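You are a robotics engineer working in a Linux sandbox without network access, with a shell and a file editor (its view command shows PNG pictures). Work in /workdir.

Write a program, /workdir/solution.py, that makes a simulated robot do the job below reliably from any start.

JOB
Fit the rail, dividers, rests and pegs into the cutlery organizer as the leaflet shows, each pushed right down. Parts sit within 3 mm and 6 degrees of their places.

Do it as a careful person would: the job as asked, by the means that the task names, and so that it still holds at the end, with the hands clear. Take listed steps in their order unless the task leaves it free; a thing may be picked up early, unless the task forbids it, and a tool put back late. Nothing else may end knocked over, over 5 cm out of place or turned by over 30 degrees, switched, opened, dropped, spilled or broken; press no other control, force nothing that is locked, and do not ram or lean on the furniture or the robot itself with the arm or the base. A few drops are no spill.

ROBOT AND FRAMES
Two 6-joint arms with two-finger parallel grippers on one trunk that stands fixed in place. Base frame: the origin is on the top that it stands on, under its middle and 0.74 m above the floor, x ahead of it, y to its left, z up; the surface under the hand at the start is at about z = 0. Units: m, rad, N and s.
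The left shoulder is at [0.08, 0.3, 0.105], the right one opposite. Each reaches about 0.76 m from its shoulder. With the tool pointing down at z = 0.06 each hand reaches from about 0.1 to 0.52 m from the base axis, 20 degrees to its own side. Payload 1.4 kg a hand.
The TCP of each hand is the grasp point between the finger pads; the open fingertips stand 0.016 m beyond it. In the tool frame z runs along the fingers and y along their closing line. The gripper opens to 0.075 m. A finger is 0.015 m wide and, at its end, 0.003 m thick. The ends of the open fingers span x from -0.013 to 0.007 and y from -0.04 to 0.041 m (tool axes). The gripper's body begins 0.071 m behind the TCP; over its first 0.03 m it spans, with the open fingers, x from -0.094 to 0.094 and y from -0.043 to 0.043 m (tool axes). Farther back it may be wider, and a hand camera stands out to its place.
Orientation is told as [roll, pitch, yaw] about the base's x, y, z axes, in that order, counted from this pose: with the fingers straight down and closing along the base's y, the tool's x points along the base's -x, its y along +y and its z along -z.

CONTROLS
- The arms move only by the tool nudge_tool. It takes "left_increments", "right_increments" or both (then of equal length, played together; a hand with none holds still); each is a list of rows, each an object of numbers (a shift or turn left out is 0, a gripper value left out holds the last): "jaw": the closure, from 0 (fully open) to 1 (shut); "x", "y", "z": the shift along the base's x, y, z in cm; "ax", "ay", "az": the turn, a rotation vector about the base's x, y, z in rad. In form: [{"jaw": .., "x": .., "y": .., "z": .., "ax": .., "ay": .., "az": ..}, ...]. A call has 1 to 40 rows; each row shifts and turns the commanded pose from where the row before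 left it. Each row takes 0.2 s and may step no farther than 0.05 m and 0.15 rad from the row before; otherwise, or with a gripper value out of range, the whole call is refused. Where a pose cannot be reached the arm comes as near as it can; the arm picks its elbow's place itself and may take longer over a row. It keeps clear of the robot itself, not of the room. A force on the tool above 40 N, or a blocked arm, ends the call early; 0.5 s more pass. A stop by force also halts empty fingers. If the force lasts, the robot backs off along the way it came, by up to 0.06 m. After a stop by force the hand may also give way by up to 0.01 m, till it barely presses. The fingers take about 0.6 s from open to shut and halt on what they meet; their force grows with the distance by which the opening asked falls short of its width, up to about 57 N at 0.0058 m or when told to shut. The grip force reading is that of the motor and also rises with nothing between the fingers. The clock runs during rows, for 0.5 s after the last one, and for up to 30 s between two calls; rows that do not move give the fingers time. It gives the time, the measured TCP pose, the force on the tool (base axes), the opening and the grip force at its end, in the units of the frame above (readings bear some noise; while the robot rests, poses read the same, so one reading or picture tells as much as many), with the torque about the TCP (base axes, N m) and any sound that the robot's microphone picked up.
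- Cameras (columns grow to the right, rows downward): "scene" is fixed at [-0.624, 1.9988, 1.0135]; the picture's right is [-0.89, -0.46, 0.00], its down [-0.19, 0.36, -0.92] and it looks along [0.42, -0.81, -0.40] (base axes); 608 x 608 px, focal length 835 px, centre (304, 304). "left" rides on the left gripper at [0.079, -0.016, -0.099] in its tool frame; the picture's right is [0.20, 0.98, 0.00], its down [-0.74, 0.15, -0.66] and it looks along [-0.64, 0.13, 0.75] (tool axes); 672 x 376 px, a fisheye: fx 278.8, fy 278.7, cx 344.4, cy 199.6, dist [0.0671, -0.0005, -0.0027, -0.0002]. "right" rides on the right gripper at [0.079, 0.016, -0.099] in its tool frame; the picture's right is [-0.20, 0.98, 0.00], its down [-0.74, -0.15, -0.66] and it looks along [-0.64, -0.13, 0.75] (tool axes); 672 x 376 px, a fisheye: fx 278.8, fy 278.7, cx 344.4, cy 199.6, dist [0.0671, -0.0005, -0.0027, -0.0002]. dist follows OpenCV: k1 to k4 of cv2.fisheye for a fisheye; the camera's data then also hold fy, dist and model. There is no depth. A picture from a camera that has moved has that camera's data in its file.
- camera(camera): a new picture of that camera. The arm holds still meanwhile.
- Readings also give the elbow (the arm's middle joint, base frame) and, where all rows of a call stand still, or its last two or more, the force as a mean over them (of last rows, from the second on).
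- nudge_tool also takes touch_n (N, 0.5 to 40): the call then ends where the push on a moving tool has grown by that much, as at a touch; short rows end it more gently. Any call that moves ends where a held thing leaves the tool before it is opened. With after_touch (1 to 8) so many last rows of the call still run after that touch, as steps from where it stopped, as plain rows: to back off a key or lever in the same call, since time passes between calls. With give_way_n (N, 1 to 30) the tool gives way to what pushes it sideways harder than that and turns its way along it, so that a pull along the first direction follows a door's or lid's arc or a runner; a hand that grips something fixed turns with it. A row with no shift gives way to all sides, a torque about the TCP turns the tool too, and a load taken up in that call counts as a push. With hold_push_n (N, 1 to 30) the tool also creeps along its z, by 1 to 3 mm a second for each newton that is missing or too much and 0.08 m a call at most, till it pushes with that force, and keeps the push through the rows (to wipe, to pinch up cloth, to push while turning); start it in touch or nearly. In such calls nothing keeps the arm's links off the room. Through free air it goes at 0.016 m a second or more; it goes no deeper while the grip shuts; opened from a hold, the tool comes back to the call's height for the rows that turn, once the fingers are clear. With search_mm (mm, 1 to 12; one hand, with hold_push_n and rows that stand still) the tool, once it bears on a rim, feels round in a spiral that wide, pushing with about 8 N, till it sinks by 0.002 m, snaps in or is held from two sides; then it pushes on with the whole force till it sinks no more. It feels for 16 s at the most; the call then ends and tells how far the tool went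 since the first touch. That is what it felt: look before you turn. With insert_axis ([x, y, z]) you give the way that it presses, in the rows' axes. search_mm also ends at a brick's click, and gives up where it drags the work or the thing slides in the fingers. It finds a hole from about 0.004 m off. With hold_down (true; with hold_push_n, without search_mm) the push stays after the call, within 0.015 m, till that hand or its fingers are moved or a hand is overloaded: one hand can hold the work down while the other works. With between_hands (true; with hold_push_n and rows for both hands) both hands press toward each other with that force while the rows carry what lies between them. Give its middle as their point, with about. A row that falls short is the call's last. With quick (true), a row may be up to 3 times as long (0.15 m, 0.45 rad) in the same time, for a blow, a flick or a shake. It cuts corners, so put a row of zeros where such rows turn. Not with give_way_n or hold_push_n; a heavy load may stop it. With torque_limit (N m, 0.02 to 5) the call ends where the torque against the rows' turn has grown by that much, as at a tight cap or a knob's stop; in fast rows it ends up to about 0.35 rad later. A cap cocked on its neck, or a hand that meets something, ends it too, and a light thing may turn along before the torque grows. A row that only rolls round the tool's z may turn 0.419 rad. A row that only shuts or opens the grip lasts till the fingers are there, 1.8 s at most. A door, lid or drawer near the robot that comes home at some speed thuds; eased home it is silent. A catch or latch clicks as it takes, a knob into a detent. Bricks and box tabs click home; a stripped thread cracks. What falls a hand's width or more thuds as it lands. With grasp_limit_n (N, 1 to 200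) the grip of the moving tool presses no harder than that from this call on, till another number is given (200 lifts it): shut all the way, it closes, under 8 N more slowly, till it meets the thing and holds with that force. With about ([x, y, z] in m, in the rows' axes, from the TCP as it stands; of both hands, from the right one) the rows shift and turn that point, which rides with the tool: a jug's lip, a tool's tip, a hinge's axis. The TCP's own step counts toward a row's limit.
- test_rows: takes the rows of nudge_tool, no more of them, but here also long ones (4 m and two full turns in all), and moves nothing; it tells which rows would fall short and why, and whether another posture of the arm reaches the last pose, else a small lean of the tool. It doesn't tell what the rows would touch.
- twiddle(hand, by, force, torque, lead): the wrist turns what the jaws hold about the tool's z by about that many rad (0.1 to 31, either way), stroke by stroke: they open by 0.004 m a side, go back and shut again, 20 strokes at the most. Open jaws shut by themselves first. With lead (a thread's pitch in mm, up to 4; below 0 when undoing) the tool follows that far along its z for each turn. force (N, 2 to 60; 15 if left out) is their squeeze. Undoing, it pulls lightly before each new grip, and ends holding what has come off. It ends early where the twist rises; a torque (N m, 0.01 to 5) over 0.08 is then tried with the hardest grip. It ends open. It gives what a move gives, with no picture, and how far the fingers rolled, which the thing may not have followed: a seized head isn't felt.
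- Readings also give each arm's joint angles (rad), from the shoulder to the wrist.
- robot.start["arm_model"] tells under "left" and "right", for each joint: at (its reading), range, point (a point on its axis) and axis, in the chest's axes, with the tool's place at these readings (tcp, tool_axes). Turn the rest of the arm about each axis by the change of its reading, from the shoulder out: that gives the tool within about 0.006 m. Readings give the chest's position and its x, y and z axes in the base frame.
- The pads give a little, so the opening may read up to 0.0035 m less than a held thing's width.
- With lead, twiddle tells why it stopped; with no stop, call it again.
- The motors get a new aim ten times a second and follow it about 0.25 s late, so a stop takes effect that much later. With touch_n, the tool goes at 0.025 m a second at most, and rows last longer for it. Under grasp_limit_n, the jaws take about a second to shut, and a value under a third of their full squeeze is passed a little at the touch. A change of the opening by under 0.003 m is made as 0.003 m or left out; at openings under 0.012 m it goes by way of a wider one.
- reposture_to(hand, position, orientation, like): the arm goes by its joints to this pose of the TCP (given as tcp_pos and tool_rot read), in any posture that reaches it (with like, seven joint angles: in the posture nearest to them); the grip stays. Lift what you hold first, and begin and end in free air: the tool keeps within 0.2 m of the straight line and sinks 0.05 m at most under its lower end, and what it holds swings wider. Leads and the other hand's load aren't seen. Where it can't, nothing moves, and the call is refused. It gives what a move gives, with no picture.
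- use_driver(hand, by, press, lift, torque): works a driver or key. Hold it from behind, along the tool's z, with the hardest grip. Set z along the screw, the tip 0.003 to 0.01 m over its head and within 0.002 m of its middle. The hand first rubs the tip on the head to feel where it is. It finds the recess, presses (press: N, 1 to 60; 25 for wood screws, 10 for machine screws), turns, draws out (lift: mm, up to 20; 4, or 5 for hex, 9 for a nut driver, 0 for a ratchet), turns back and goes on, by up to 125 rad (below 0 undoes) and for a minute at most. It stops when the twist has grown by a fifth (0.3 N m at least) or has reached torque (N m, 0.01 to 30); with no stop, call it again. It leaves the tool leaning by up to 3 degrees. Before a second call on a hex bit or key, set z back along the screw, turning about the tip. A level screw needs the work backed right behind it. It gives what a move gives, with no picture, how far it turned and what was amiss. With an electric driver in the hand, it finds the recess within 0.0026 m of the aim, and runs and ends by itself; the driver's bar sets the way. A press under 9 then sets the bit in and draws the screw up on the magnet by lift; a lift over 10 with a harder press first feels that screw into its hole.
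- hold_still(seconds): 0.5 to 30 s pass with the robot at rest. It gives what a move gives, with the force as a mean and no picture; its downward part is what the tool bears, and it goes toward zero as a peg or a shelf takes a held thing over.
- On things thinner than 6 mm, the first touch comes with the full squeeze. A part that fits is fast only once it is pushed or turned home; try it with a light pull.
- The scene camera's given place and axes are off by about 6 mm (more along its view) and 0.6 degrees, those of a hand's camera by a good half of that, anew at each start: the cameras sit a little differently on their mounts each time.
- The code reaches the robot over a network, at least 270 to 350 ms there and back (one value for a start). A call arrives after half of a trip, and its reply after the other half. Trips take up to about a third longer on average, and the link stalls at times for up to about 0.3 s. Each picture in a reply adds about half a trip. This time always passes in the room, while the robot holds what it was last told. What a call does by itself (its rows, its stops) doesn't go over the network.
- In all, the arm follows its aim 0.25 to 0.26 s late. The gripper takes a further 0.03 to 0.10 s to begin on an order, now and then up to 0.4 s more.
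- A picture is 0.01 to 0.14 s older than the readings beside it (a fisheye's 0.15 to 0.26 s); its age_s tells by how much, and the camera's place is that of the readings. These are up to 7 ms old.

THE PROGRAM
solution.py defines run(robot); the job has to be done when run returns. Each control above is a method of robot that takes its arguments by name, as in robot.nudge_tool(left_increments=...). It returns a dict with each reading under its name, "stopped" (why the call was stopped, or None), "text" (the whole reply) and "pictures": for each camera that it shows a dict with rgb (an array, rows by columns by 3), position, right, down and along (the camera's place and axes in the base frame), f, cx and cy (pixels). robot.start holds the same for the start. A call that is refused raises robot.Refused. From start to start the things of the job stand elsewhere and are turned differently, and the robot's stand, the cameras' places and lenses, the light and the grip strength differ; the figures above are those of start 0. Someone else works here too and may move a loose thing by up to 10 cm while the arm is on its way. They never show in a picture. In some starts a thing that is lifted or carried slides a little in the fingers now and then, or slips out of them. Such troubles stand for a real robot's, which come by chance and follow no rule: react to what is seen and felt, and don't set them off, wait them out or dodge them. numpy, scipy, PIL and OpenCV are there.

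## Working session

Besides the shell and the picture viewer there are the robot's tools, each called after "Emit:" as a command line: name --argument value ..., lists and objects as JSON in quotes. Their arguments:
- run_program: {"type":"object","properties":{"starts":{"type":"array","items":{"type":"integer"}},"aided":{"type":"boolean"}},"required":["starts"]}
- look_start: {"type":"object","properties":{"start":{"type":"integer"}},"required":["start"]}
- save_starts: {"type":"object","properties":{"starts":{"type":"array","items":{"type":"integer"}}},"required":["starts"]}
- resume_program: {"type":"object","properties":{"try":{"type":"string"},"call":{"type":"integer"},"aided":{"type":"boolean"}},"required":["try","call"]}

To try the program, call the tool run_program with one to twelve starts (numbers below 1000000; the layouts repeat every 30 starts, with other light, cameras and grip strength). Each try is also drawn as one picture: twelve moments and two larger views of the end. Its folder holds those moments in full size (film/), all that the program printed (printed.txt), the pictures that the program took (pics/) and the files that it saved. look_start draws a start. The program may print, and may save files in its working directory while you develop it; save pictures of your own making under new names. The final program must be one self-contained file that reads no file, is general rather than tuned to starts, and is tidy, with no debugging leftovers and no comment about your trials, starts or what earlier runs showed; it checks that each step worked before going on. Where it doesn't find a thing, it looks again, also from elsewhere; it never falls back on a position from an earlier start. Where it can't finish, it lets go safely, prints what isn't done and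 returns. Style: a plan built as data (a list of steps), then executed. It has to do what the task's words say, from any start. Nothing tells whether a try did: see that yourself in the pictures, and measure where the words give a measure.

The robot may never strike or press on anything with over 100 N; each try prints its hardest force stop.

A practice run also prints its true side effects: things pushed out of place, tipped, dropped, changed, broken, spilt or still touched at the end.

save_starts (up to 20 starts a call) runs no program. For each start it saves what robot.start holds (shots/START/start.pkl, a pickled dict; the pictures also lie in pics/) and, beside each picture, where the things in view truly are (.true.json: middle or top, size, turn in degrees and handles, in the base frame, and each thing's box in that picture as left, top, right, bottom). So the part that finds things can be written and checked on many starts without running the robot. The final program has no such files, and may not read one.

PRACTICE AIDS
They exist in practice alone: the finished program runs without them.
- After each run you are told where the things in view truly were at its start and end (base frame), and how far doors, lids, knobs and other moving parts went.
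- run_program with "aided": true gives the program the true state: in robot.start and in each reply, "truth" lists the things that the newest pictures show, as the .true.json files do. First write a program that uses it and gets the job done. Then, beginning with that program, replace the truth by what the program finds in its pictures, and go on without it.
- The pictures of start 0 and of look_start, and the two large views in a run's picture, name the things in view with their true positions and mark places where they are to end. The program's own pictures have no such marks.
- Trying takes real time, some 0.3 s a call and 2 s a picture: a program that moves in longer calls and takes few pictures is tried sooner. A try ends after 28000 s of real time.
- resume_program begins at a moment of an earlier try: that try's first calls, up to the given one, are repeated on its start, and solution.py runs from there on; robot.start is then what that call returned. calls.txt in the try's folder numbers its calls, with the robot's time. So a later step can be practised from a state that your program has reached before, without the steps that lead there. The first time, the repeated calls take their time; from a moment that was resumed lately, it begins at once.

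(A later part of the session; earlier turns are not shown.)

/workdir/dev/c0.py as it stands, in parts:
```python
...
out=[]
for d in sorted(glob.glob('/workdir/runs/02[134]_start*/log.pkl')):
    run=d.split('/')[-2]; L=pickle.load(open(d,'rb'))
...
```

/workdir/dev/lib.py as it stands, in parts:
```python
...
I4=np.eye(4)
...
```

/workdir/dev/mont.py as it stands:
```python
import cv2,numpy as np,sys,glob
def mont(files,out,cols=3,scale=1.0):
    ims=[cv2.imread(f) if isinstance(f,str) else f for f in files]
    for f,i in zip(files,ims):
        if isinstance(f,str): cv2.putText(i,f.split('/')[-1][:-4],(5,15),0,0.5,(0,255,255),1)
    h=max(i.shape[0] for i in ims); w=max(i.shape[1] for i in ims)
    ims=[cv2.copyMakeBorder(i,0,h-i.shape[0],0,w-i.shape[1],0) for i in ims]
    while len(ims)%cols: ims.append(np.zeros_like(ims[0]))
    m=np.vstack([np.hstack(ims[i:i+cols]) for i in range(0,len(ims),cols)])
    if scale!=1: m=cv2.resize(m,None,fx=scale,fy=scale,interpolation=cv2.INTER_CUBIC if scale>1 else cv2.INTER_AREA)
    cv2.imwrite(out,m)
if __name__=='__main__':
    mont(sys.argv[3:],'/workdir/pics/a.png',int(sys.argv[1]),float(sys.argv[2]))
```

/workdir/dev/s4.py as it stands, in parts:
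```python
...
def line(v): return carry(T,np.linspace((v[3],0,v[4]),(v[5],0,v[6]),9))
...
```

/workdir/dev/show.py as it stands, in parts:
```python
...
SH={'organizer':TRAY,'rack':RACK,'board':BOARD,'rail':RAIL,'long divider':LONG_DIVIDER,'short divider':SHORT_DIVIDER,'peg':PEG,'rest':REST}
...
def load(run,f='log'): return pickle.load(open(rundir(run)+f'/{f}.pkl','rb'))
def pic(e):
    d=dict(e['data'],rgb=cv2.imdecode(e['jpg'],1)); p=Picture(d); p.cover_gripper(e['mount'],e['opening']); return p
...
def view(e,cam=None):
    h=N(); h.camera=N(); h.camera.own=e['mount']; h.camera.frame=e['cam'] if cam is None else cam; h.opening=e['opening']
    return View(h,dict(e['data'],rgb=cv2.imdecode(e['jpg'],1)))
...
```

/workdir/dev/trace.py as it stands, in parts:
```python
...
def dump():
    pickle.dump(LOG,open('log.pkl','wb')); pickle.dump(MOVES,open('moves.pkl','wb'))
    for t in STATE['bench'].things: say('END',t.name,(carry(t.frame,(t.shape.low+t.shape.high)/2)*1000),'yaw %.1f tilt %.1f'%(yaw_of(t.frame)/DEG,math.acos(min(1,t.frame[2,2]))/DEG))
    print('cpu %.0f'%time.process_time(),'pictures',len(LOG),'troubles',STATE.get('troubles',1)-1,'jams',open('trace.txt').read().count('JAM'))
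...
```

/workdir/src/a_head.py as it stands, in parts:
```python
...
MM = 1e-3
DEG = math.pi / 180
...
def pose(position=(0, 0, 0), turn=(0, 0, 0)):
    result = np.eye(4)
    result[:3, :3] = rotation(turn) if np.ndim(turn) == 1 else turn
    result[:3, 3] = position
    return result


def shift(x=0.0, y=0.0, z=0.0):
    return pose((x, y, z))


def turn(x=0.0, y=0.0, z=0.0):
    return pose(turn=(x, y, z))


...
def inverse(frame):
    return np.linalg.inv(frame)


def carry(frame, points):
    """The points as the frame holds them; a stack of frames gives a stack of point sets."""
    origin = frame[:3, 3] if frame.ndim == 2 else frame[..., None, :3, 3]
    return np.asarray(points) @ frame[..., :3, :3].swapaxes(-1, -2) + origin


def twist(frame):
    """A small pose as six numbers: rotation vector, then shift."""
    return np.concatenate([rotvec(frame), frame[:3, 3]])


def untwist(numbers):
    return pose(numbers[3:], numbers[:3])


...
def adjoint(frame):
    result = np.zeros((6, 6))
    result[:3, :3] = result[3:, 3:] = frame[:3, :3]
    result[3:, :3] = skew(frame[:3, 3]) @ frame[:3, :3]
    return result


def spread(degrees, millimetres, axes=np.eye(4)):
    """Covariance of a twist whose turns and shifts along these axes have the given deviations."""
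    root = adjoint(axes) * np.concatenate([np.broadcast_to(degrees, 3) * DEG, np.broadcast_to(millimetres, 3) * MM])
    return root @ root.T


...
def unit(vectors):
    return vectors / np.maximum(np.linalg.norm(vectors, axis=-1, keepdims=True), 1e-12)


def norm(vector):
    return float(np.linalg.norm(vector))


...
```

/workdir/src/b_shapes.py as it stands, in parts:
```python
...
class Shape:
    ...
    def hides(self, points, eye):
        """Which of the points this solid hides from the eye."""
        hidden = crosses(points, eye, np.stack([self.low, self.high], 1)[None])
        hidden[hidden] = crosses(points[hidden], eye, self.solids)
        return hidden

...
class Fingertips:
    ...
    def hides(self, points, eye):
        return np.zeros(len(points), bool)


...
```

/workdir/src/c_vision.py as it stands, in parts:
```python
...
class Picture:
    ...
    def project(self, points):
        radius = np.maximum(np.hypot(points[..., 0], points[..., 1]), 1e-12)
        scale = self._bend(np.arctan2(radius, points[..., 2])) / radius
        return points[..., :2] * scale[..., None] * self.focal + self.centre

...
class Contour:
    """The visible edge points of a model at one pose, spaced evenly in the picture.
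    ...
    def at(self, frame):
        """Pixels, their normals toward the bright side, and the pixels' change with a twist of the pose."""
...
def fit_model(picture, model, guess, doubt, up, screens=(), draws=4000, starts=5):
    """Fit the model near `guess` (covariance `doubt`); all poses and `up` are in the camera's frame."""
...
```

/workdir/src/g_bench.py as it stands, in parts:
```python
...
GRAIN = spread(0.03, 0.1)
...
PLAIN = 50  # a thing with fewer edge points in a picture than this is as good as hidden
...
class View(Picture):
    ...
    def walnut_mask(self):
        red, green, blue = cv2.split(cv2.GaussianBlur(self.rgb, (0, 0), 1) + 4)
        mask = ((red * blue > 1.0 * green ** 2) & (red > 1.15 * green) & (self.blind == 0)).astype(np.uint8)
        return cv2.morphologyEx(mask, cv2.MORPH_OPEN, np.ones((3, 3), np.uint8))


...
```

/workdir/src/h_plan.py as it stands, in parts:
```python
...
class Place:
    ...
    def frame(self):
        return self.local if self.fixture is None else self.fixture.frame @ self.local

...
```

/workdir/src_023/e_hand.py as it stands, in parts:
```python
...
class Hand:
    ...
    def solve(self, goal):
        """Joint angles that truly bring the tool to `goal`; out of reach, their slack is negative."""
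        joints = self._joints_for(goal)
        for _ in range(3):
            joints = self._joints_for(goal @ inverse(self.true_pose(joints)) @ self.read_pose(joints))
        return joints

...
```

View /workdir/pics/a.png

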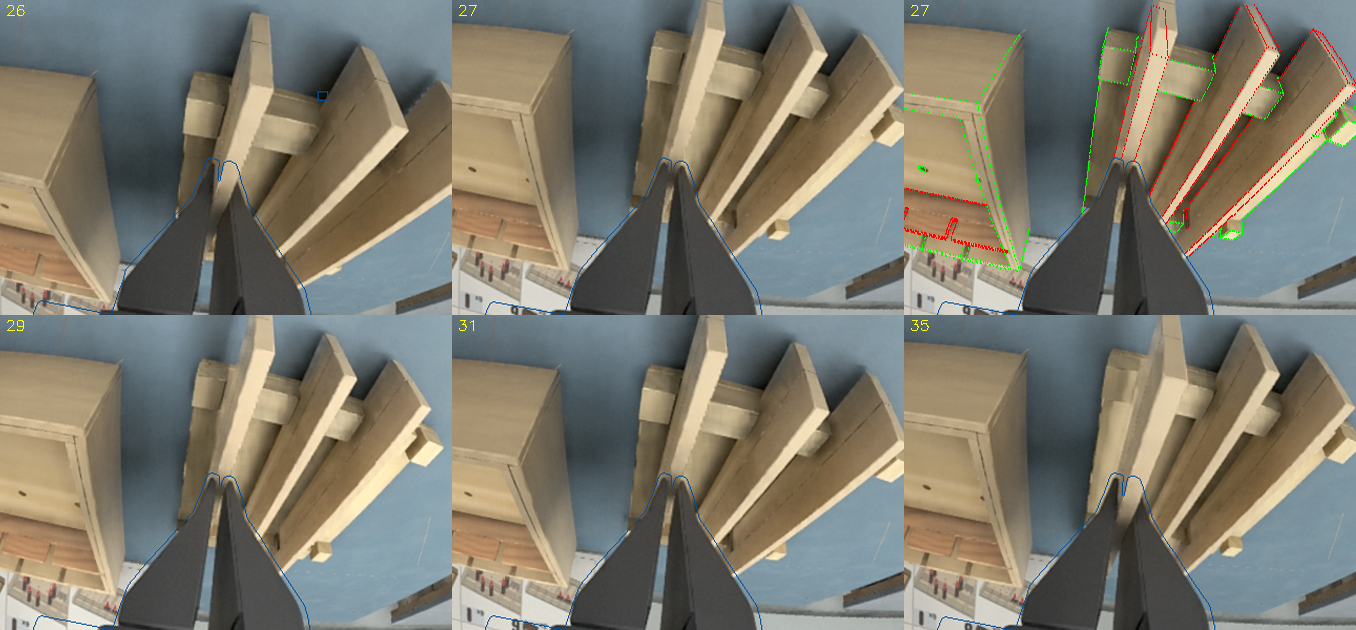

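```bash
cd /workdir/dev; cat > r1.py <<'EOF'
# region cue for the slide of a held walnut part
from show import *
def sil(p,shape,F):
    m=np.zeros_like(p.blind)
    for box in shape.solids:
        c=carry(F,list(itertools.product(*box)))
        if c[:,2].min()>0.005: cv2.fillConvexPoly(m,cv2.convexHull(np.rint(p.project(c)*16).astype(np.int32)),1,shift=4)
    return m
out=[]
for d in sorted(glob.glob('/workdir/runs/02[3456]_start*/log.pkl')):
    run=d.split('/')[-2]; L=pickle.load(open(d,'rb'))
    for i in range(1,len(L)):
        k=L[i]['load']
        if k is None or L[i-1]['load'] is not None or L[i]['things'][k][0]!=sys.argv[1]: continue
        f0=[f for f in L[i-1]['fits'] if f['thing']==k]
        if not f0: continue
        F=f0[0]['guess']; sh=SH[sys.argv[1]]; row=[]
        for e in L[i-1:i+3]:
            if row and e['load']!=k: break
            v=view(e); C=inverse(e['cam']); T=inverse(e['mount']); way=unit(T[:3,2]-C[:3,2])
            S=np.arange(-10,15,1.0); sils=[sil(v,sh,pose(way*s*MM)@F) for s in S]
            mask=v.walnut_mask(); ok=(v.blind==0)
            for j,(n,g) in enumerate(e['things']):
                if j!=k and n in('peg','rest','rail') and g[2,3]>-0.5: ok&=cv2.dilate(sil(v,SH[n],C@g),np.ones((5,5),np.uint8))==0
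            lv=np.split(v.levels,4)[2]
            sc=np.array([((2*mask.astype(int)-1)*ok*m).sum() for m in sils]); area=(sils[10]*ok).sum()
            row.append((S[sc.argmax()],(sc.max()-sc[10])/(area+1),area,(mask*sils[10]*ok).sum()/(area+1)))
        print(run,i,' | '.join('%3.0f %.2f %4d %.2f'%r for r in row),flush=True)
EOF
python3 r1.py rest | head -100
```

```text
023_start30 76  -4 0.03 2339 0.73 |  -4 0.03 2483 0.75 | -10 0.11 2062 0.06 | -10 0.11 1989 0.05
023_start30 84  -4 0.00 3199 0.84 |  -4 0.01 3225 0.86 |  -7 0.01 2518 0.55 | -10 0.03 2414 0.35
023_start30 91 -10 0.09 2799 0.30 | -10 0.10 2683 0.31 | -10 0.16 2542 0.39 | -10 0.11 2570 0.39
023_start30 99   0 0.00 4378 0.72 |   2 0.01 4630 0.72 |   1 0.02 3218 0.78 |  -1 0.01 2926 0.81
023_start30 106  -4 0.03 2584 0.68 |  -4 0.03 2470 0.78 |  -4 0.04 2543 0.63 |  -4 0.02 2538 0.58
023_start34 139  -3 0.02 2535 0.82 |  -3 0.03 2535 0.83 | -10 0.28 1699 0.28 | -10 0.23 2112 0.32
023_start34 155  -2 0.02 2597 0.72 |   0 0.00 2531 0.74 |  -2 0.02 2855 0.36 |  -5 0.03 2855 0.33
023_start34 163   2 0.01 2841 0.77 |   2 0.01 2759 0.80 |   3 0.01 2617 0.56 |   3 0.01 2634 0.48
023_start34 170  -6 0.03 2337 0.62 |  -4 0.03 2294 0.77 | -10 0.06 2617 0.50 |  -7 0.04 2617 0.48
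023_start38 67 -10 0.12 2800 0.11 | -10 0.05 2912 0.33 | -10 0.10 2551 0.51 | -10 0.14 2821 0.25
023_start38 75  -1 0.01 4408 0.84 |  -1 0.01 4408 0.81 | -10 0.09 4307 0.13 |   0 0.00 2890 0.20
023_start38 83  -3 0.04 2715 0.84 |  -4 0.05 2717 0.78 | -10 0.17 2707 0.36 | -10 0.13 2676 0.20
023_start39 72  -3 0.01 2584 0.56 |  -4 0.01 2717 0.56 | -10 0.05 2220 0.20 |  -7 0.02 2262 0.33
023_start39 80  -2 0.01 3600 0.93 |  -2 0.01 3600 0.92 |   0 0.00 1739 0.21 |  -3 0.04 1418 0.16
023_start39 88   0 0.00 2638 0.74 |   0 0.00 2771 0.30 |  -2 0.01 2788 0.57 | -10 0.15 2775 0.17
023_start39 95 -10 0.04 3138 0.54 |  -4 0.01 3250 0.73 |   1 0.02 1119 0.24 | -10 0.16 1314 0.05
023_start40 93  -1 0.01 1650 0.82 |  -1 0.01 1658 0.83 | -10 0.10 1697 0.06 | -10 0.10 1675 0.05
023_start40 101  -1 0.01 2189 0.84 |  -2 0.01 2180 0.83 | -10 0.11 2385 0.09 | -10 0.11 2391 0.07
023_start40 110 -10 0.10 1805 0.11 | -10 0.10 1814 0.14 | -10 0.09 1721 0.04 | -10 0.10 1733 0.06
023_start43 84 -10 0.11 3291 0.15 | -10 0.09 3174 0.21 | -10 0.09 3321 0.19 | -10 0.09 3198 0.13
023_start43 92  -4 0.02 2830 0.64 |  -5 0.02 2923 0.63 | -10 0.05 2673 0.30 | -10 0.06 2585 0.29
023_start43 100  -2 0.01 2798 0.87 |  -2 0.02 2458 0.79 |   0 0.00 2740 0.68 |  -5 0.02 2606 0.48
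023_start43 107 -10 0.06 2980 0.28 | -10 0.06 3141 0.29 | -10 0.08 2717 0.27 | -10 0.06 2766 0.24
023_start44 65  -2 0.01 3296 0.86 |  -2 0.01 3296 0.88 | -10 0.05 3299 0.51 |  -9 0.04 3006 0.47
023_start44 75  -1 0.00 3444 0.66 | -10 0.04 3426 0.38 |   2 0.01 2746 0.62 |   1 0.00 2299 0.53
023_start44 83   1 0.00 3884 0.77 |   2 0.01 3884 0.86 |   2 0.01 3883 0.80 |   2 0.01 3883 0.75
023_start44 90  -3 0.01 3321 0.75 |  -3 0.01 3321 0.78 |   1 0.00 1847 0.61 |  -4 0.04 1700 0.55
023_start45 83  -2 0.02 2825 0.46 | -10 0.10 2830 0.20 | -10 0.12 3033 0.17 | -10 0.12 3024 0.16
023_start45 91  -5 0.77  623 0.00 |   6 0.12 2530 0.73 |   0 0.00 3196 0.48 | -10 0.09 4458 0.42
023_start45 98  -3 0.02 2874 0.78 |  -3 0.03 2623 0.76 |   2 0.01 1864 0.30 | -10 0.10 1682 0.20
023_start45 108  -3 0.02 2929 0.77 |  -3 0.02 2973 0.76 |   1 0.01 1622 0.26 | -10 0.15 1469 0.17
023_start46 75  -3 0.02 2845 0.72 |  -3 0.02 2840 0.76 | -10 0.08 2223 0.19 | -10 0.07 2415 0.24
023_start46 85  -4 0.01 3038 0.55 |  -3 0.01 3038 0.57 |   2 0.01 1395 0.31 | -10 0.07 1791 0.21
023_start46 93   3 0.00 2233 0.57 |   0 0.00 2229 0.72 |   6 0.00 2130 0.68 |   0 0.00 2203 0.70
023_start46 100 -10 0.06 3066 0.35 | -10 0.05 3059 0.36 | -10 0.07 2658 0.31 | -10 0.07 2711 0.26
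023_start47 78  -3 0.02 3086 0.57 |  -7 0.08 2708 0.48 | -10 0.11 2725 0.10 | -10 0.11 2747 0.08
023_start47 90  -2 0.00 3881 0.83 |  -2 0.00 3881 0.77 |  -6 0.02 3007 0.60 | -10 0.03 3111 0.44
023_start47 97 -10 0.09 2472 0.16 | -10 0.09 2490 0.18 |   3 0.00 1269 0.03 |  -9 0.12 1324 0.15
023_start47 144   0 0.00 3754 0.86 |   2 0.01 3706 0.86 |  -6 0.01 3084 0.51 |   0 0.00 3062 0.56
023_start47 151 -10 0.06 2833 0.33 |  -6 0.08 2683 0.56 | -10 0.10 2474 0.22 | -10 0.07 2517 0.21
023_start48 73  -1 0.01 3187 0.76 |  -2 0.01 3175 0.67 | -10 0.11 3118 0.08 | -10 0.11 3118 0.08
023_start48 81   3 0.07 2582 0.80 |   3 0.08 2617 0.79 |   9 0.03 2448 0.22 |   9 0.10 1670 0.25
023_start48 89   9 0.03 3592 0.76 |   8 0.04 3578 0.78 |   7 0.04 3175 0.56 |   5 0.03 3270 0.62
023_start48 96 -10 0.07 2331 0.27 |  -9 0.04 2288 0.35 |   2 0.03 1405 0.37 |  -9 0.16 1209 0.13
023_start49 68 -10 0.04 2794 0.48 |  -6 0.03 2794 0.48 | -10 0.07 2228 0.21 | -10 0.07 2271 0.19
023_start49 78   4 0.07 2274 0.61 |   1 0.00 2289 0.47 |  -9 0.21 2023 0.38 | -10 0.21 2211 0.27
023_start49 86  -1 0.02 3240 0.86 |  -1 0.02 3236 0.78 | -10 0.04 2535 0.16 |   1 0.00 1901 0.18
024_start40 16 -10 0.07 2179 0.14 | -10 0.06 2237 0.14 | -10 0.06 2145 0.11 | -10 0.06 2128 0.09
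024_start40 104 -10 0.15 2116 0.13 | -10 0.15 2087 0.16 |  -9 0.04 1135 0.24 | -10 0.31 1631 0.09
024_start40 112  -2 0.01 2208 0.72 |  -2 0.01 2652 0.85 | -10 0.06 2303 0.14 | -10 0.06 2342 0.16
024_start40 120  -2 0.03 2270 0.83 |  -2 0.03 2274 0.84 | -10 0.27 2300 0.02 | -10 0.14 2270 0.01
024_start45 16 -10 0.06 2905 0.29 | -10 0.06 2897 0.34 | -10 0.06 2995 0.30 | -10 0.06 2956 0.29
024_start45 24  -3 0.01 3699 0.76 |  -4 0.01 3728 0.73 |   2 0.01 2483 0.34 | -10 0.05 2172 0.14
024_start45 32  -1 0.01 2846 0.51 | -10 0.08 2843 0.12 |   0 0.00 1978 0.14 |   1 0.00 1383 0.10
024_start47 16  -2 0.02 2925 0.57 |  -6 0.11 2453 0.46 | -10 0.17 2270 0.00 | -10 0.24 2537 0.04
024_start47 24   0 0.00 3853 0.85 |   0 0.00 3866 0.78 |  -4 0.01 2964 0.59 |  -8 0.01 3035 0.48
024_start47 32 -10 0.08 2929 0.13 | -10 0.08 2910 0.12 | -10 0.08 2014 0.14 | -10 0.10 1723 0.08
024_start48 17  -3 0.05 2906 0.72 |  -4 0.07 2906 0.60 |  -8 0.27 1523 0.05 | -10 0.26 1950 0.02
024_start48 25  -2 0.02 3040 0.81 |  -2 0.02 2996 0.82 |  -5 0.06 2247 0.10 | -10 0.15 1303 0.10
024_start48 33   1 0.01 3397 0.83 |   3 0.02 3459 0.84 |   4 0.02 3575 0.72 |   3 0.02 3575 0.70
024_start48 40 -10 0.05 3044 0.28 | -10 0.05 2785 0.29 |   4 0.05 1418 0.13 | -10 0.13 1519 0.05
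025_start17 18  -3 0.02 3374 0.78 |  -4 0.05 2929 0.71 | -10 0.16 2718 0.03 | -10 0.20 2935 0.05
025_start17 29  -4 0.01 3017 0.83 |  -4 0.01 3021 0.79 | -10 0.06 2498 0.46 | -10 0.05 2652 0.32
025_start17 36 -10 0.06 3214 0.26 | -10 0.05 3303 0.28 |   3 0.02 1639 0.06 | -10 0.08 1788 0.08
025_start40 20 -10 0.07 2117 0.11 | -10 0.06 2276 0.19 | -10 0.07 2205 0.11 | -10 0.07 2178 0.12
025_start40 28  -2 0.01 2140 0.74 |  -3 0.01 2607 0.84 | -10 0.06 2209 0.12 | -10 0.07 2277 0.15
025_start40 39  -1 0.01 2244 0.83 |  -2 0.01 2241 0.86 | -10 0.28 2227 0.00 | -10 0.16 2239 0.00
025_start47 21  -3 0.02 3251 0.57 |  -5 0.09 2734 0.56 | -10 0.13 2555 0.00 | -10 0.21 2921 0.05
025_start47 29  -2 0.00 3831 0.84 |  -2 0.00 3831 0.82 |  -9 0.01 3001 0.58 | -10 0.04 2910 0.43
025_start47 36 -10 0.07 2987 0.14 | -10 0.07 2957 0.12 | -10 0.03 1682 0.15 | -10 0.09 1682 0.04
025_start52 23  -3 0.01 2408 0.77 |  -4 0.02 2430 0.72 | -10 0.06 2346 0.08 | -10 0.06 2363 0.06
025_start52 30 -10 0.12 3060 0.35 | -10 0.19 2767 0.33 | -10 0.09 3024 0.32 | -10 0.09 2992 0.22
025_start52 38   1 0.01 4706 0.53 |   2 0.00 5112 0.54 |   2 0.00 5112 0.47 |   2 0.01 4777 0.43
025_start52 44  -6 0.01 4192 0.87 |  -2 0.01 4440 0.83 |   0 0.00 2938 0.77 |  -2 0.04 2299 0.73
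025_start52 51 -10 0.07 3020 0.15 | -10 0.07 3024 0.19 | -10 0.06 3028 0.22 | -10 0.09 3030 0.22
025_start52 63  -4 0.03 2261 0.81 |  -4 0.02 2271 0.81 | -10 0.04 1704 0.34 | -10 0.11 1649 0.32
026_start31 80  -2 0.01 1959 0.79 |  -2 0.01 2020 0.78 | -10 0.05 2448 0.34 | -10 0.06 2299 0.24
026_start31 88  -3 0.01 2937 0.76 |  -3 0.04 2888 0.76 |   3 0.03 1711 0.30 | -10 0.07 1628 0.15
026_start31 96  -2 0.01 2497 0.72 |  -2 0.01 2515 0.60 | -10 0.12 1951 0.57 |  -7 0.05 2621 0.54
026_start31 103 -10 0.05 2043 0.15 | -10 0.05 2054 0.17 |   4 0.06 1120 0.26 | -10 0.16 1344 0.16
026_start50 72 -10 0.06 2888 0.36 | -10 0.06 2887 0.42 | -10 0.07 2407 0.24 | -10 0.08 2125 0.19
026_start50 80  -3 0.02 3183 0.81 |  -3 0.03 3168 0.79 |   0 0.00 1851 0.16 |  -6 0.08 1473 0.19
026_start50 88  -1 0.01 2950 0.82 |  -1 0.01 2954 0.84 | -10 0.02 2174 0.14 |   1 0.00 1242 0.14
026_start51 68  -3 0.02 2561 0.82 |  -3 0.02 2555 0.82 |  -8 0.06 2583 0.46 | -10 0.07 2654 0.40
026_start51 76  -4 0.01 2307 0.86 |  -4 0.01 2298 0.85 |  -5 0.01 2612 0.82 |  -5 0.01 2552 0.68
026_start51 83 -10 0.11 3284 0.35 | -10 0.18 3000 0.37 | -10 0.18 2603 0.14 | -10 0.13 2841 0.11
026_start51 91  -3 0.01 2409 0.78 |  -3 0.00 2420 0.81 |   2 0.00 2869 0.87 |  -7 0.01 2711 0.78
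026_start51 98  -7 0.04 3190 0.51 |  -3 0.05 2966 0.70 | -10 0.13 2836 0.26 | -10 0.10 2854 0.15
026_start52 70  -3 0.03 3239 0.44 |  -4 0.04 3241 0.20 |  -2 0.03 1856 0.28 | -10 0.28 2523 0.05
026_start52 78  -1 0.00 3733 0.68 |  -1 0.01 3618 0.51 | -10 0.14 3721 0.02 |  14 0.12 2474 0.01
026_start52 88   1 0.01 4798 0.54 |   3 0.00 5130 0.59 |   1 0.00 5130 0.85 |   0 0.00 5130 0.87
026_start52 94   0 0.00 4003 0.94 |   1 0.01 4344 0.87 |   1 0.02 3522 0.78 |   1 0.01 3568 0.80
026_start52 103 -10 0.11 2969 0.26 |  -6 0.05 3055 0.33 |  -4 0.06 2569 0.38 | -10 0.11 2822 0.17
026_start54 77   2 0.01 1995 0.23 |  -7 0.04 2242 0.16 | -10 0.11 2780 0.10 | -10 0.11 2780 0.12
026_start54 266   0 0.00 2352 0.40 |   0 0.00 2312 0.37 | -10 0.06 2260 0.07 | -10 0.06 2222 0.09
026_start54 274  -1 0.01 3922 0.61 |  -2 0.01 3922 0.68 | -10 0.20 2854 0.38 | -10 0.14 3459 0.32
026_start54 281 -10 0.09 2172 0.12 | -10 0.08 2349 0.18 |   2 0.01 1657 0.40 | -10 0.10 1580 0.17
026_start54 377  12 0.02 4175 0.18 |   1 0.01 4175 0.28 |  14 0.03 4175 0.26 |  14 0.03 4175 0.20
026_start54 383  -2 0.00 4949 0.92 |   0 0.00 5114 0.90 |  -1 0.00 4584 0.68 |  -2 0.02 4524 0.71
026_start54 390 -10 0.22 1942 0.27 | -10 0.28 1562 0.21 |   2 0.00 1939 0.39 | -10 0.11 1585 0.19Traceback (most recent call last):
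  File "/workdir/dev/r1.py", line 28, in <module>
    print(run,i,' | '.join('%3.0f %.2f %4d %.2f'%r for r in row),flush=True)
    ~~~~~^^^^^^^^^^^^^^^^^^^^^^^^^^^^^^^^^^^^^^^^^^^^^^^^^^^^^^^^^^^^^^^^^^^
BrokenPipeError: [Errno 32] Broken pipe
Exception ignored on flushing sys.stdout:
BrokenPipeError: [Errno 32] Broken pipe
```

```bash
cd /workdir/dev; sed -i "s#runs/02\[134\]_start\*#runs/02[356]_start*#; s#run=d.split('/')\[-2\]; L=#run=d.split('/')[-2]\n    if run in ('026_start53','026_start54','026_start57','026_start77'): continue\n    L=#" c0.py; python3 c0.py
cat > c1.py <<'EOF'
# replay of the held-part estimate; usage: c1.py half variant mode; stores all hypotheses' fits for the picture after the carry
from show import *
import lib
half,variant,mode=sys.argv[1:4]
C=pickle.load(open(f'/tmp/carries{half}.pkl','rb')); rng=np.random.default_rng(int(half)); res=[]
H=[(0,4,0.5,0.5),(0,3,1.5,6),(6,3,0.7,2.5),(13,4,1,4)]
for c in C:
    kick=rng.standard_normal(3)
    sh=SH[c['name']]; F=c['seq'][0]['guess']; P=c['seq'][0]['doubt']
    true=np.mean([s['true'] for s in c['seq'] if s['true'] is not None],0)
    for j,s in enumerate(c['seq'][:3]):
        p=pic(s); T=inverse(s['mount']); scr=[(SH[m],g) for m,g in s['screens']]
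        way=T[:3,:3].T@unit(T[:3,2]-s['up']); A=T@turn(y=math.atan2(way[0],way[2]))
        if mode=='slide' and j==2: F=A@shift(0.7*kick[0]*MM,0,-(6.5+1.8*kick[1])*MM)@turn(y=kick[2]*2.5*DEG)@inverse(A)@F
        def fit(up=0,lead=0):
            G=A@shift(z=lead*MM)@inverse(A)@F
            D=P+adjoint(G)@GRAIN@adjoint(G).T+up; f=lib.fit_model(p,[(sh,I4)],G,D,s['up'],scr); f.D=D; f.up=up; return f
        best=fit()
        if j==2:
            fits=[best]+[fit(spread((0,deg,0),(mx,0,mz),A),lead) for lead,deg,mx,mz in H]
            res.append((c['run'],c['i'],c['name'],[(f.support,f.count,f.cost,f.merit,twist(inverse(A)@f.frame@inverse(F)@A)*([57.3]*3+[1000]*3),A[:3,:3].T@(carry(f.frame,c['mid'])-true)*1000) for f in fits]))
        elif best.count>PLAIN and best.support>=0.45 and best.cost<=40:
            step=twist(best.frame@inverse(F)); F=untwist(P@np.linalg.solve(best.D,step))@F
            P=P-P@np.linalg.solve(np.eye(6)+best.information@best.D,best.information)@P; P=(P+P.T)/2
pickle.dump(res,open(f'/tmp/res_{variant}_{mode}_{half}.pkl','wb'))
EOF
export OMP_NUM_THREADS=1 OPENBLAS_NUM_THREADS=1
time (for m in none slide; do python3 c1.py 0 a $m & python3 c1.py 1 a $m; wait; done)
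```

```text
Counter({'peg': 114, 'rest': 69, 'long divider': 61, 'short divider': 42, 'rail': 20})
real	1m49.631s
user	3m26.894s
sys	0m8.424s
```

```bash
cd /workdir/dev; cat > c4.py <<'EOF'
import pickle,numpy as np,sys
np.set_printoptions(precision=1,suppress=True,linewidth=200)
R={m:sum((pickle.load(open('/tmp/res_a_%s_%d.pkl'%(m,h),'rb')) for h in (0,1)),[]) for m in('none','slide')}
def policy(fits,use,m0,m1,minslide):
    best=0
    for k in use:
        s,n,c,me,d,e=fits[k]; b=fits[best]
        if (b[0]<0.85 or b[2]>12) and n>50 and me>max(b[3]+((m0+m1/n) if best==0 or k==1 else 0.0),0.4) and (k==1 or d[5]>minslide): best=k
    return best
for name in ('rest','peg','rail','long divider','short divider'):
    print(name)
    for use,m0,m1,ms in (((1,2),0.025,5.5,-99),((1,2),0.12,5.5,-99),((1,3,4),0.025,5.5,3),((3,4),0.025,5.5,3),((3,4),0.01,3,3),((3,4),0.0,0,3)):
        out=''
        for m in R:
            S=[r for r in R[m] if r[2]==name and r[3][0][1]>50]; B=[policy(r[3],use,m0,m1,ms) for r in S]; E=np.array([r[3][b][5] for r,b in zip(S,B)])
            out+=' | n%3d wide %3d x>2 %2d z>3 %2d rms %s'%(len(S),sum(b>0 for b in B),(abs(E[:,0])>2).sum(),(abs(E[:,2])>3).sum(),np.sqrt((E**2).mean(0)))
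        print('  %-10s %.3f %.1f'%(use,m0,m1),out)
EOF
python3 c4.py
```

```text
rest
  (1, 2)     0.025 5.5  | n 69 wide   7 x>2  5 z>3  0 rms [1.1 0.8 0.9] | n 69 wide  68 x>2  8 z>3  7 rms [1.2 0.8 4.1]
  (1, 2)     0.120 5.5  | n 69 wide   1 x>2  1 z>3  0 rms [0.8 0.8 0.8] | n 69 wide  54 x>2  7 z>3 19 rms [1.2 0.8 4.4]
  (1, 3, 4)  0.025 5.5  | n 69 wide   3 x>2  2 z>3  0 rms [0.8 0.8 0.8] | n 69 wide  69 x>2  5 z>3  2 rms [1.1 0.8 1.1]
  (3, 4)     0.025 5.5  | n 69 wide   1 x>2  1 z>3  0 rms [0.8 0.8 0.8] | n 69 wide  68 x>2  6 z>3  2 rms [1.1 0.8 1.1]
  (3, 4)     0.010 3.0  | n 69 wide   2 x>2  2 z>3  1 rms [0.9 0.8 1. ] | n 69 wide  68 x>2  6 z>3  2 rms [1.1 0.8 1.1]
  (3, 4)     0.000 0.0  | n 69 wide   2 x>2  2 z>3  1 rms [0.9 0.8 1. ] | n 69 wide  68 x>2  6 z>3  2 rms [1.1 0.8 1.1]
peg
  (1, 2)     0.025 5.5  | n114 wide   0 x>2  0 z>3  0 rms [0.5 0.7 0.3] | n114 wide  88 x>2  1 z>3 29 rms [0.8 0.7 3.5]
  (1, 2)     0.120 5.5  | n114 wide   0 x>2  0 z>3  0 rms [0.5 0.7 0.3] | n114 wide  35 x>2  3 z>3 78 rms [1.  0.7 5.7]
  (1, 3, 4)  0.025 5.5  | n114 wide   0 x>2  0 z>3  0 rms [0.5 0.7 0.3] | n114 wide  92 x>2  0 z>3 26 rms [0.8 0.7 3.4]
  (3, 4)     0.025 5.5  | n114 wide   0 x>2  0 z>3  0 rms [0.5 0.7 0.3] | n114 wide  92 x>2  0 z>3 26 rms [0.8 0.7 3.4]
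  (3, 4)     0.010 3.0  | n114 wide   2 x>2  0 z>3  2 rms [0.5 0.7 0.8] | n114 wide 108 x>2  1 z>3 10 rms [0.7 0.7 2.1]
  (3, 4)     0.000 0.0  | n114 wide   3 x>2  0 z>3  3 rms [0.5 0.7 1. ] | n114 wide 110 x>2  1 z>3  8 rms [0.7 0.7 2. ]
rail
  (1, 2)     0.025 5.5  | n 20 wide   3 x>2  2 z>3  1 rms [1.  0.4 1. ] | n 20 wide  20 x>2  4 z>3  0 rms [1.5 0.4 1.3]
  (1, 2)     0.120 5.5  | n 20 wide   1 x>2  1 z>3  2 rms [0.8 0.4 1.6] | n 20 wide  19 x>2  4 z>3  1 rms [1.5 0.4 1.9]
  (1, 3, 4)  0.025 5.5  | n 20 wide   2 x>2  2 z>3  1 rms [0.9 0.4 1.1] | n 20 wide  20 x>2  3 z>3  0 rms [1.4 0.4 1.3]
  (3, 4)     0.025 5.5  | n 20 wide   1 x>2  3 z>3  2 rms [1.1 0.4 1.5] | n 20 wide  20 x>2  3 z>3  0 rms [1.4 0.4 1.3]
  (3, 4)     0.010 3.0  | n 20 wide   1 x>2  3 z>3  2 rms [1.1 0.4 1.5] | n 20 wide  20 x>2  3 z>3  0 rms [1.4 0.4 1.3]
  (3, 4)     0.000 0.0  | n 20 wide   1 x>2  3 z>3  2 rms [1.1 0.4 1.5] | n 20 wide  20 x>2  3 z>3  0 rms [1.4 0.4 1.3]
long divider
  (1, 2)     0.025 5.5  | n 61 wide  12 x>2  1 z>3  2 rms [0.7 0.5 1.3] | n 61 wide  58 x>2  0 z>3  8 rms [0.7 0.5 2.2]
  (1, 2)     0.120 5.5  | n 61 wide   2 x>2  1 z>3  2 rms [0.7 0.5 1.3] | n 61 wide  54 x>2  0 z>3 10 rms [0.7 0.5 3. ]
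  (1, 3, 4)  0.025 5.5  | n 61 wide   8 x>2  2 z>3  2 rms [1.  0.5 1.1] | n 61 wide  58 x>2  0 z>3 10 rms [0.7 0.5 2.3]
  (3, 4)     0.025 5.5  | n 61 wide   1 x>2  2 z>3  3 rms [1.  0.5 1.4] | n 61 wide  56 x>2  0 z>3  8 rms [0.7 0.5 2.4]
  (3, 4)     0.010 3.0  | n 61 wide   1 x>2  2 z>3  3 rms [1.  0.5 1.4] | n 61 wide  59 x>2  1 z>3  8 rms [0.8 0.5 2.3]
  (3, 4)     0.000 0.0  | n 61 wide   2 x>2  2 z>3  4 rms [1.  0.5 1.6] | n 61 wide  59 x>2  1 z>3  8 rms [0.8 0.5 2.3]
short divider
  (1, 2)     0.025 5.5  | n 42 wide   4 x>2  1 z>3  3 rms [0.9 0.7 1.3] | n 42 wide  41 x>2  3 z>3  6 rms [1.1 0.7 2.1]
  (1, 2)     0.120 5.5  | n 42 wide   0 x>2  1 z>3  2 rms [0.9 0.7 1.1] | n 42 wide  24 x>2  5 z>3 20 rms [1.2 0.7 4.8]
  (1, 3, 4)  0.025 5.5  | n 42 wide   2 x>2  1 z>3  2 rms [0.9 0.7 1.1] | n 42 wide  41 x>2  3 z>3  4 rms [1.1 0.7 1.9]
  (3, 4)     0.025 5.5  | n 42 wide   0 x>2  1 z>3  2 rms [0.9 0.7 1.1] | n 42 wide  40 x>2  3 z>3  4 rms [1.1 0.7 2. ]
  (3, 4)     0.010 3.0  | n 42 wide   0 x>2  1 z>3  2 rms [0.9 0.7 1.1] | n 42 wide  41 x>2  3 z>3  3 rms [1.  0.7 1.8]
  (3, 4)     0.000 0.0  | n 42 wide   1 x>2  1 z>3  3 rms [1.  0.7 1.3] | n 42 wide  42 x>2  3 z>3  3 rms [1.  0.7 1.5]
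```

```bash
cd /workdir/dev; sed -n '/^\[603 t1604 p136\] find peg/,/p139/p' ../runs/026_start52/trace.txt | head; grep -A4 "^\[645 t1756 p153\] find peg" ../runs/026_start52/trace.txt; grep "fit peg" ../runs/026_start52/trace.txt | tail -32 | awk '{printf "%s %s %s; ",$3,$6,$7}'; COLS=3 python3 show.py 026_52 0.75 136r 137r 143r 136:1 137:1 156r
```

```text
[603 t1604 p136] find peg
[605 t1607 p137]    fit organizer 0.75 n900 c3 [ 1.1  0.9 -0.6  0.1 -0.  -0.2]  
[605 t1607 p137]    fit peg 0.45 n144 c1 [ 0.4 -0.2  0.1 -0.   0.   0. ]  REJECT
[605 t1607 p137] find_part peg [291.7 -67.7  15. ]
[607 t1613 p138]    fit board 0.78 n900 c5 [ 0.7  2.9 -0.5  0.2  0.1  0.4]  
[611 t1630 p139]    fit board 0.87 n899 c2 [-0.4 -1.4  1.1 -0.3  0.1 -0. ]  
[645 t1756 p153] find peg
[645 t1756 p153] find_part peg [  291.7   -67.7 -1000. ]
[647 t1759 p154]    fit board 0.93 n523 c1 [0.1 0.6 0.8 0.1 0.1 0.1]  
[649 t1764 p155]    fit board 0.82 n900 c7 [-1.5  1.5 -0.8  0.1  0.2  0.3]  
[649 t1764 p155] examine [278.2 -62.6  20. ]
p129] 0.63 n157; p130] 0.48 n150; p131] 0.50 n70; p132] 0.55 n69; p133] 0.37 n69; p133] 0.50 n61; p134] 0.37 n58; p136] 0.31 n136; p137] 0.45 n144; p196] 0.65 n98; p197] 0.71 n101; p198] 0.56 n152; p199] 0.52 n69; p200] 0.50 n69; p201] 0.58 n69; p202] 0.68 n71; p203] 0.67 n71; p204] 0.66 n71; p205] 0.62 n70; p206] 0.63 n156; p207] 0.70 n152; p208] 0.71 n73; p209] 0.77 n73; p210] 0.47 n70; p211] 0.37 n64; p213] 0.36 n142; p214] 0.55 n127; p214] 0.58 n125; p214] 0.71 n116; p214] 0.63 n126; p214] 0.64 n90; p214] 0.68 n125; 215
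```

View /workdir/pics/a.png

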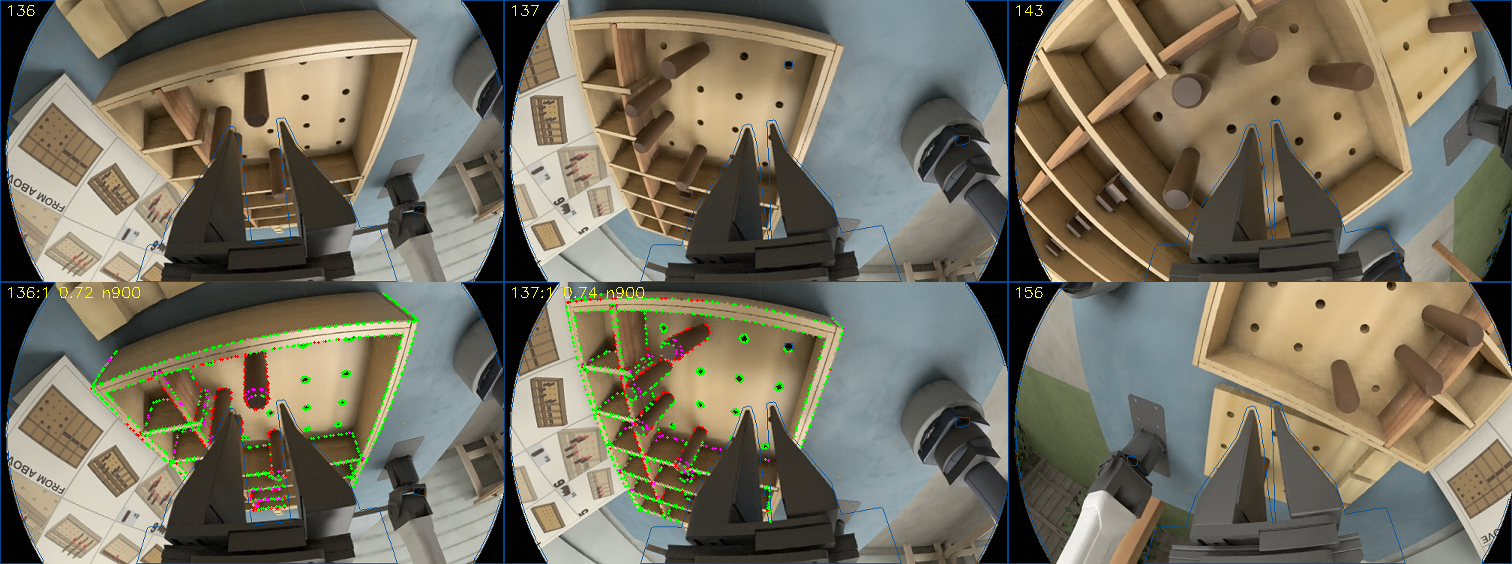

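```bash
cd /workdir/dev; cat > k1.py <<'EOF'
# colour samples: across silhouette edges and by class
from show import *
from r1s import sil
rng=np.random.default_rng(0); edges=[]; pix=[]
for d in sorted(glob.glob('/workdir/runs/02[136]_start*/log.pkl')):
    run=d.split('/')[-2]
    if run in('026_start53','026_start54'): continue
    L=pickle.load(open(d,'rb'))
    for i,e in list(enumerate(L))[12::3]:
        if not any(f['thing']<3 and f['support']>0.6 and f['count']>300 for f in e['fits']): continue
        v=view(e); C=inverse(e['cam']); al=[(n,SH[n],C@f) for n,f in e['things'] if f[2,3]>-0.5]
        sm=cv2.GaussianBlur(v.rgb,(0,0),0.7); M={}
        for j,(n,s,F) in enumerate(al):
            M[j]=sil(v,s,F)
            if s.tone=='wood' or norm(F[:3,3])>0.35: continue
            c=Contour(v,[(s,I4)],F,C[:3,2],[(a[1],a[2]) for k,a in enumerate(al) if k!=j],60)
            if len(c.places)<12: continue
            px,nr,_=c.at(F); px,nr=px[c.signed],nr[c.signed]
            if not len(px): continue
            g=lambda k: cv2.remap(sm,(px+k*nr)[None].astype(np.float32),None,cv2.INTER_LINEAR)[0]
            edges.append((run,i,n,g(2.5),g(-2.5)))
        K=np.ones((7,7),np.uint8); un=lambda t: np.max([M[j] for j,a in enumerate(al) if a[1].tone==t]+[0*v.blind],0)
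        wal,ch,wo=un('walnut'),un('cherry'),un('wood'); ok=v.blind==0
        vis=np.zeros_like(wal)
        ys,xs=np.nonzero(cv2.erode(wal,K)&ok); take=rng.permutation(len(ys))[:400]; ys,xs=ys[take],xs[take]; keep=np.zeros(len(ys),bool); intray=np.zeros(len(ys),bool)
        rays=v.rays(np.stack([xs,ys],1))
        for j,(n,s,F) in enumerate(al):
            if s.tone!='walnut': continue
            m=M[j][ys,xs]>0; P=rays[m]*norm(carry(F,s.middle)); h=np.zeros(len(P),bool)
            for n2,s2,F2 in al:
                if s2.tone!='walnut' and len(P): h|=s2.hides(carry(inverse(F2),P),inverse(F2)[:3,3])
            keep[np.flatnonzero(m)[~h]]=True; q=(inverse(al[0][2])@F)[:3,3]; intray[m]=abs(q[0])<0.19 and abs(q[1])<0.13
        samp=lambda m: sm[m>0][rng.permutation((m>0).sum())[:300]]
        pix.append(dict(run=run,i=i,hand=e['hand'],wal=sm[ys[keep],xs[keep]],intray=intray[keep],wood=samp(cv2.erode(wo,K)&ok&(1-cv2.dilate(wal|ch,K))),cherry=samp(cv2.erode(ch,K)&ok&(1-cv2.dilate(wal,K))),rest=samp(ok&(1-cv2.dilate(wal|ch|wo,K)))))
pickle.dump((edges,pix),open('/tmp/colours.pkl','wb')); print(len(edges),len(pix))
EOF
sed -n '2,8p' r1.py > r1s.py; time python3 k1.py
```

```text
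4069 1193
real	1m5.330s
user	1m4.627s
sys	0m0.644s
```

```bash
cd /workdir/dev; cat > k2.py <<'EOF'
import pickle,numpy as np,itertools
from scipy.optimize import minimize
np.set_printoptions(precision=2,suppress=True,linewidth=200)
edges,pix=pickle.load(open('/tmp/colours.pkl','rb'))
for names in (('peg','rest'),('rail',)):
    E=[e for e in edges if e[2] in names]; A=np.vstack([e[3] for e in E]); B=np.vstack([e[4] for e in E]); grp=np.concatenate([[k]*len(e[3]) for k,e in enumerate(E)])
    con=np.linalg.norm(A-B,axis=1)/(np.linalg.norm(A+B,axis=1)/2+40); m=con>0.06; D=(np.log(A+8)-np.log(B+8))[m]; grp=grp[m]
    def rep(w):
        bad=(D@w<-0.02); per=np.bincount(grp,bad)/np.maximum(np.bincount(grp),1); print(names,np.array(w),'wrong %.3f'%bad.mean(),'mirror rejected %.3f'%(D@w>0.02).mean(),'things>30%% %.3f'%(per>0.3).mean(),'median',np.median(D@w).round(2))
    rep([1.5,-3,1.5] if len(names)>1 else [2.5,-2.5,0])
    f=lambda w: np.mean(1/(1+np.exp(np.clip(D@w/np.linalg.norm(w)*3.5/0.05,-50,50))))
    w=minimize(f,[1.5,-3,1.],method='Nelder-Mead').x; rep(w/np.linalg.norm(w)*3.5)
    if len(names)>1:
        for w in ([1.5,-2.5,0.5],[2,-3,0.5],[1.5,-2,0],[2,-3,0.7],[1.5,-3,1.2],[1.5,-3,1.0],[2,-2.6,0.3]): rep(np.array(w))
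EOF
python3 k2.py
```

```text
('peg', 'rest') [ 1.5 -3.   1.5] wrong 0.071 mirror rejected 0.869 things>30% 0.041 median 0.15
('peg', 'rest') [ 1.45 -2.91  1.28] wrong 0.057 mirror rejected 0.921 things>30% 0.053 median 0.27
('peg', 'rest') [ 1.5 -2.5  0.5] wrong 0.123 mirror rejected 0.865 things>30% 0.165 median 0.53
('peg', 'rest') [ 2.  -3.   0.5] wrong 0.124 mirror rejected 0.865 things>30% 0.166 median 0.59
('peg', 'rest') [ 1.5 -2.   0. ] wrong 0.138 mirror rejected 0.851 things>30% 0.192 median 0.54
('peg', 'rest') [ 2.  -3.   0.7] wrong 0.104 mirror rejected 0.877 things>30% 0.140 median 0.45
('peg', 'rest') [ 1.5 -3.   1.2] wrong 0.075 mirror rejected 0.907 things>30% 0.094 median 0.37
('peg', 'rest') [ 1.5 -3.   1. ] wrong 0.105 mirror rejected 0.881 things>30% 0.142 median 0.51
('peg', 'rest') [ 2.  -2.6  0.3] wrong 0.123 mirror rejected 0.861 things>30% 0.167 median 0.45
('rail',) [ 2.5 -2.5  0. ] wrong 0.156 mirror rejected 0.807 things>30% 0.196 median 0.21
('rail',) [ 2.3  -2.59  0.51] wrong 0.015 mirror rejected 0.970 things>30% 0.001 median 0.22
```

```bash
cd /workdir/dev; cat > k3.py <<'EOF'
import pickle,numpy as np,cv2
edges,pix=pickle.load(open('/tmp/colours.pkl','rb'))
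def uvl(c): L=np.log(c+8); return np.stack([L[:,0]-L[:,1],L[:,2]-L[:,1],L[:,1]],1)
cl={'table':(np.vstack([p['rest'] for p in pix]),(120,120,120)),'wood':(np.vstack([p['wood'] for p in pix]),(0,255,255)),'cherry':(np.vstack([p['cherry'] for p in pix]),(0,0,255)),
 'wal':(np.vstack([p['wal'][~p['intray']] for p in pix]),(255,120,0)),'waltray':(np.vstack([p['wal'][p['intray']] for p in pix]),(0,255,0))}
ims=[]; rng=np.random.default_rng(0)
for lo,hi in ((0,40),(40,60),(60,85),(85,120),(120,170),(170,256)):
    im=np.zeros((440,400,3),np.uint8)
    for a in np.arange(-0.1,0.6,0.1): cv2.line(im,(int((a+0.1)*600),0),(int((a+0.1)*600),440),(40,40,40))
    for b in np.arange(-0.6,0.2,0.1): cv2.line(im,(0,int((0.15-b)*600)),(400,int((0.15-b)*600)),(40,40,40) if abs(b)>0.01 else (90,90,90))
    P=[]
    for n,(c,col) in cl.items():
        c=c[rng.permutation(len(c))[:9000]]; c=c[(c[:,1]>=lo)&(c[:,1]<hi)]; P+=[(int((u+0.1)*600),int((0.15-v)*600),col) for u,v,l in uvl(c)]
    for k in rng.permutation(len(P)):
        x,y,col=P[k]
        if 0<=x<400 and 0<=y<440: im[y,x]=col
    cv2.putText(im,'G %d-%d'%(lo,hi),(250,15),0,0.5,(255,255,255)); ims.append(im)
cv2.imwrite('../pics/a.png',np.vstack([np.hstack(ims[:3]),np.hstack(ims[3:])]))
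EOF
python3 k3.py
```

```text
(no output)
```

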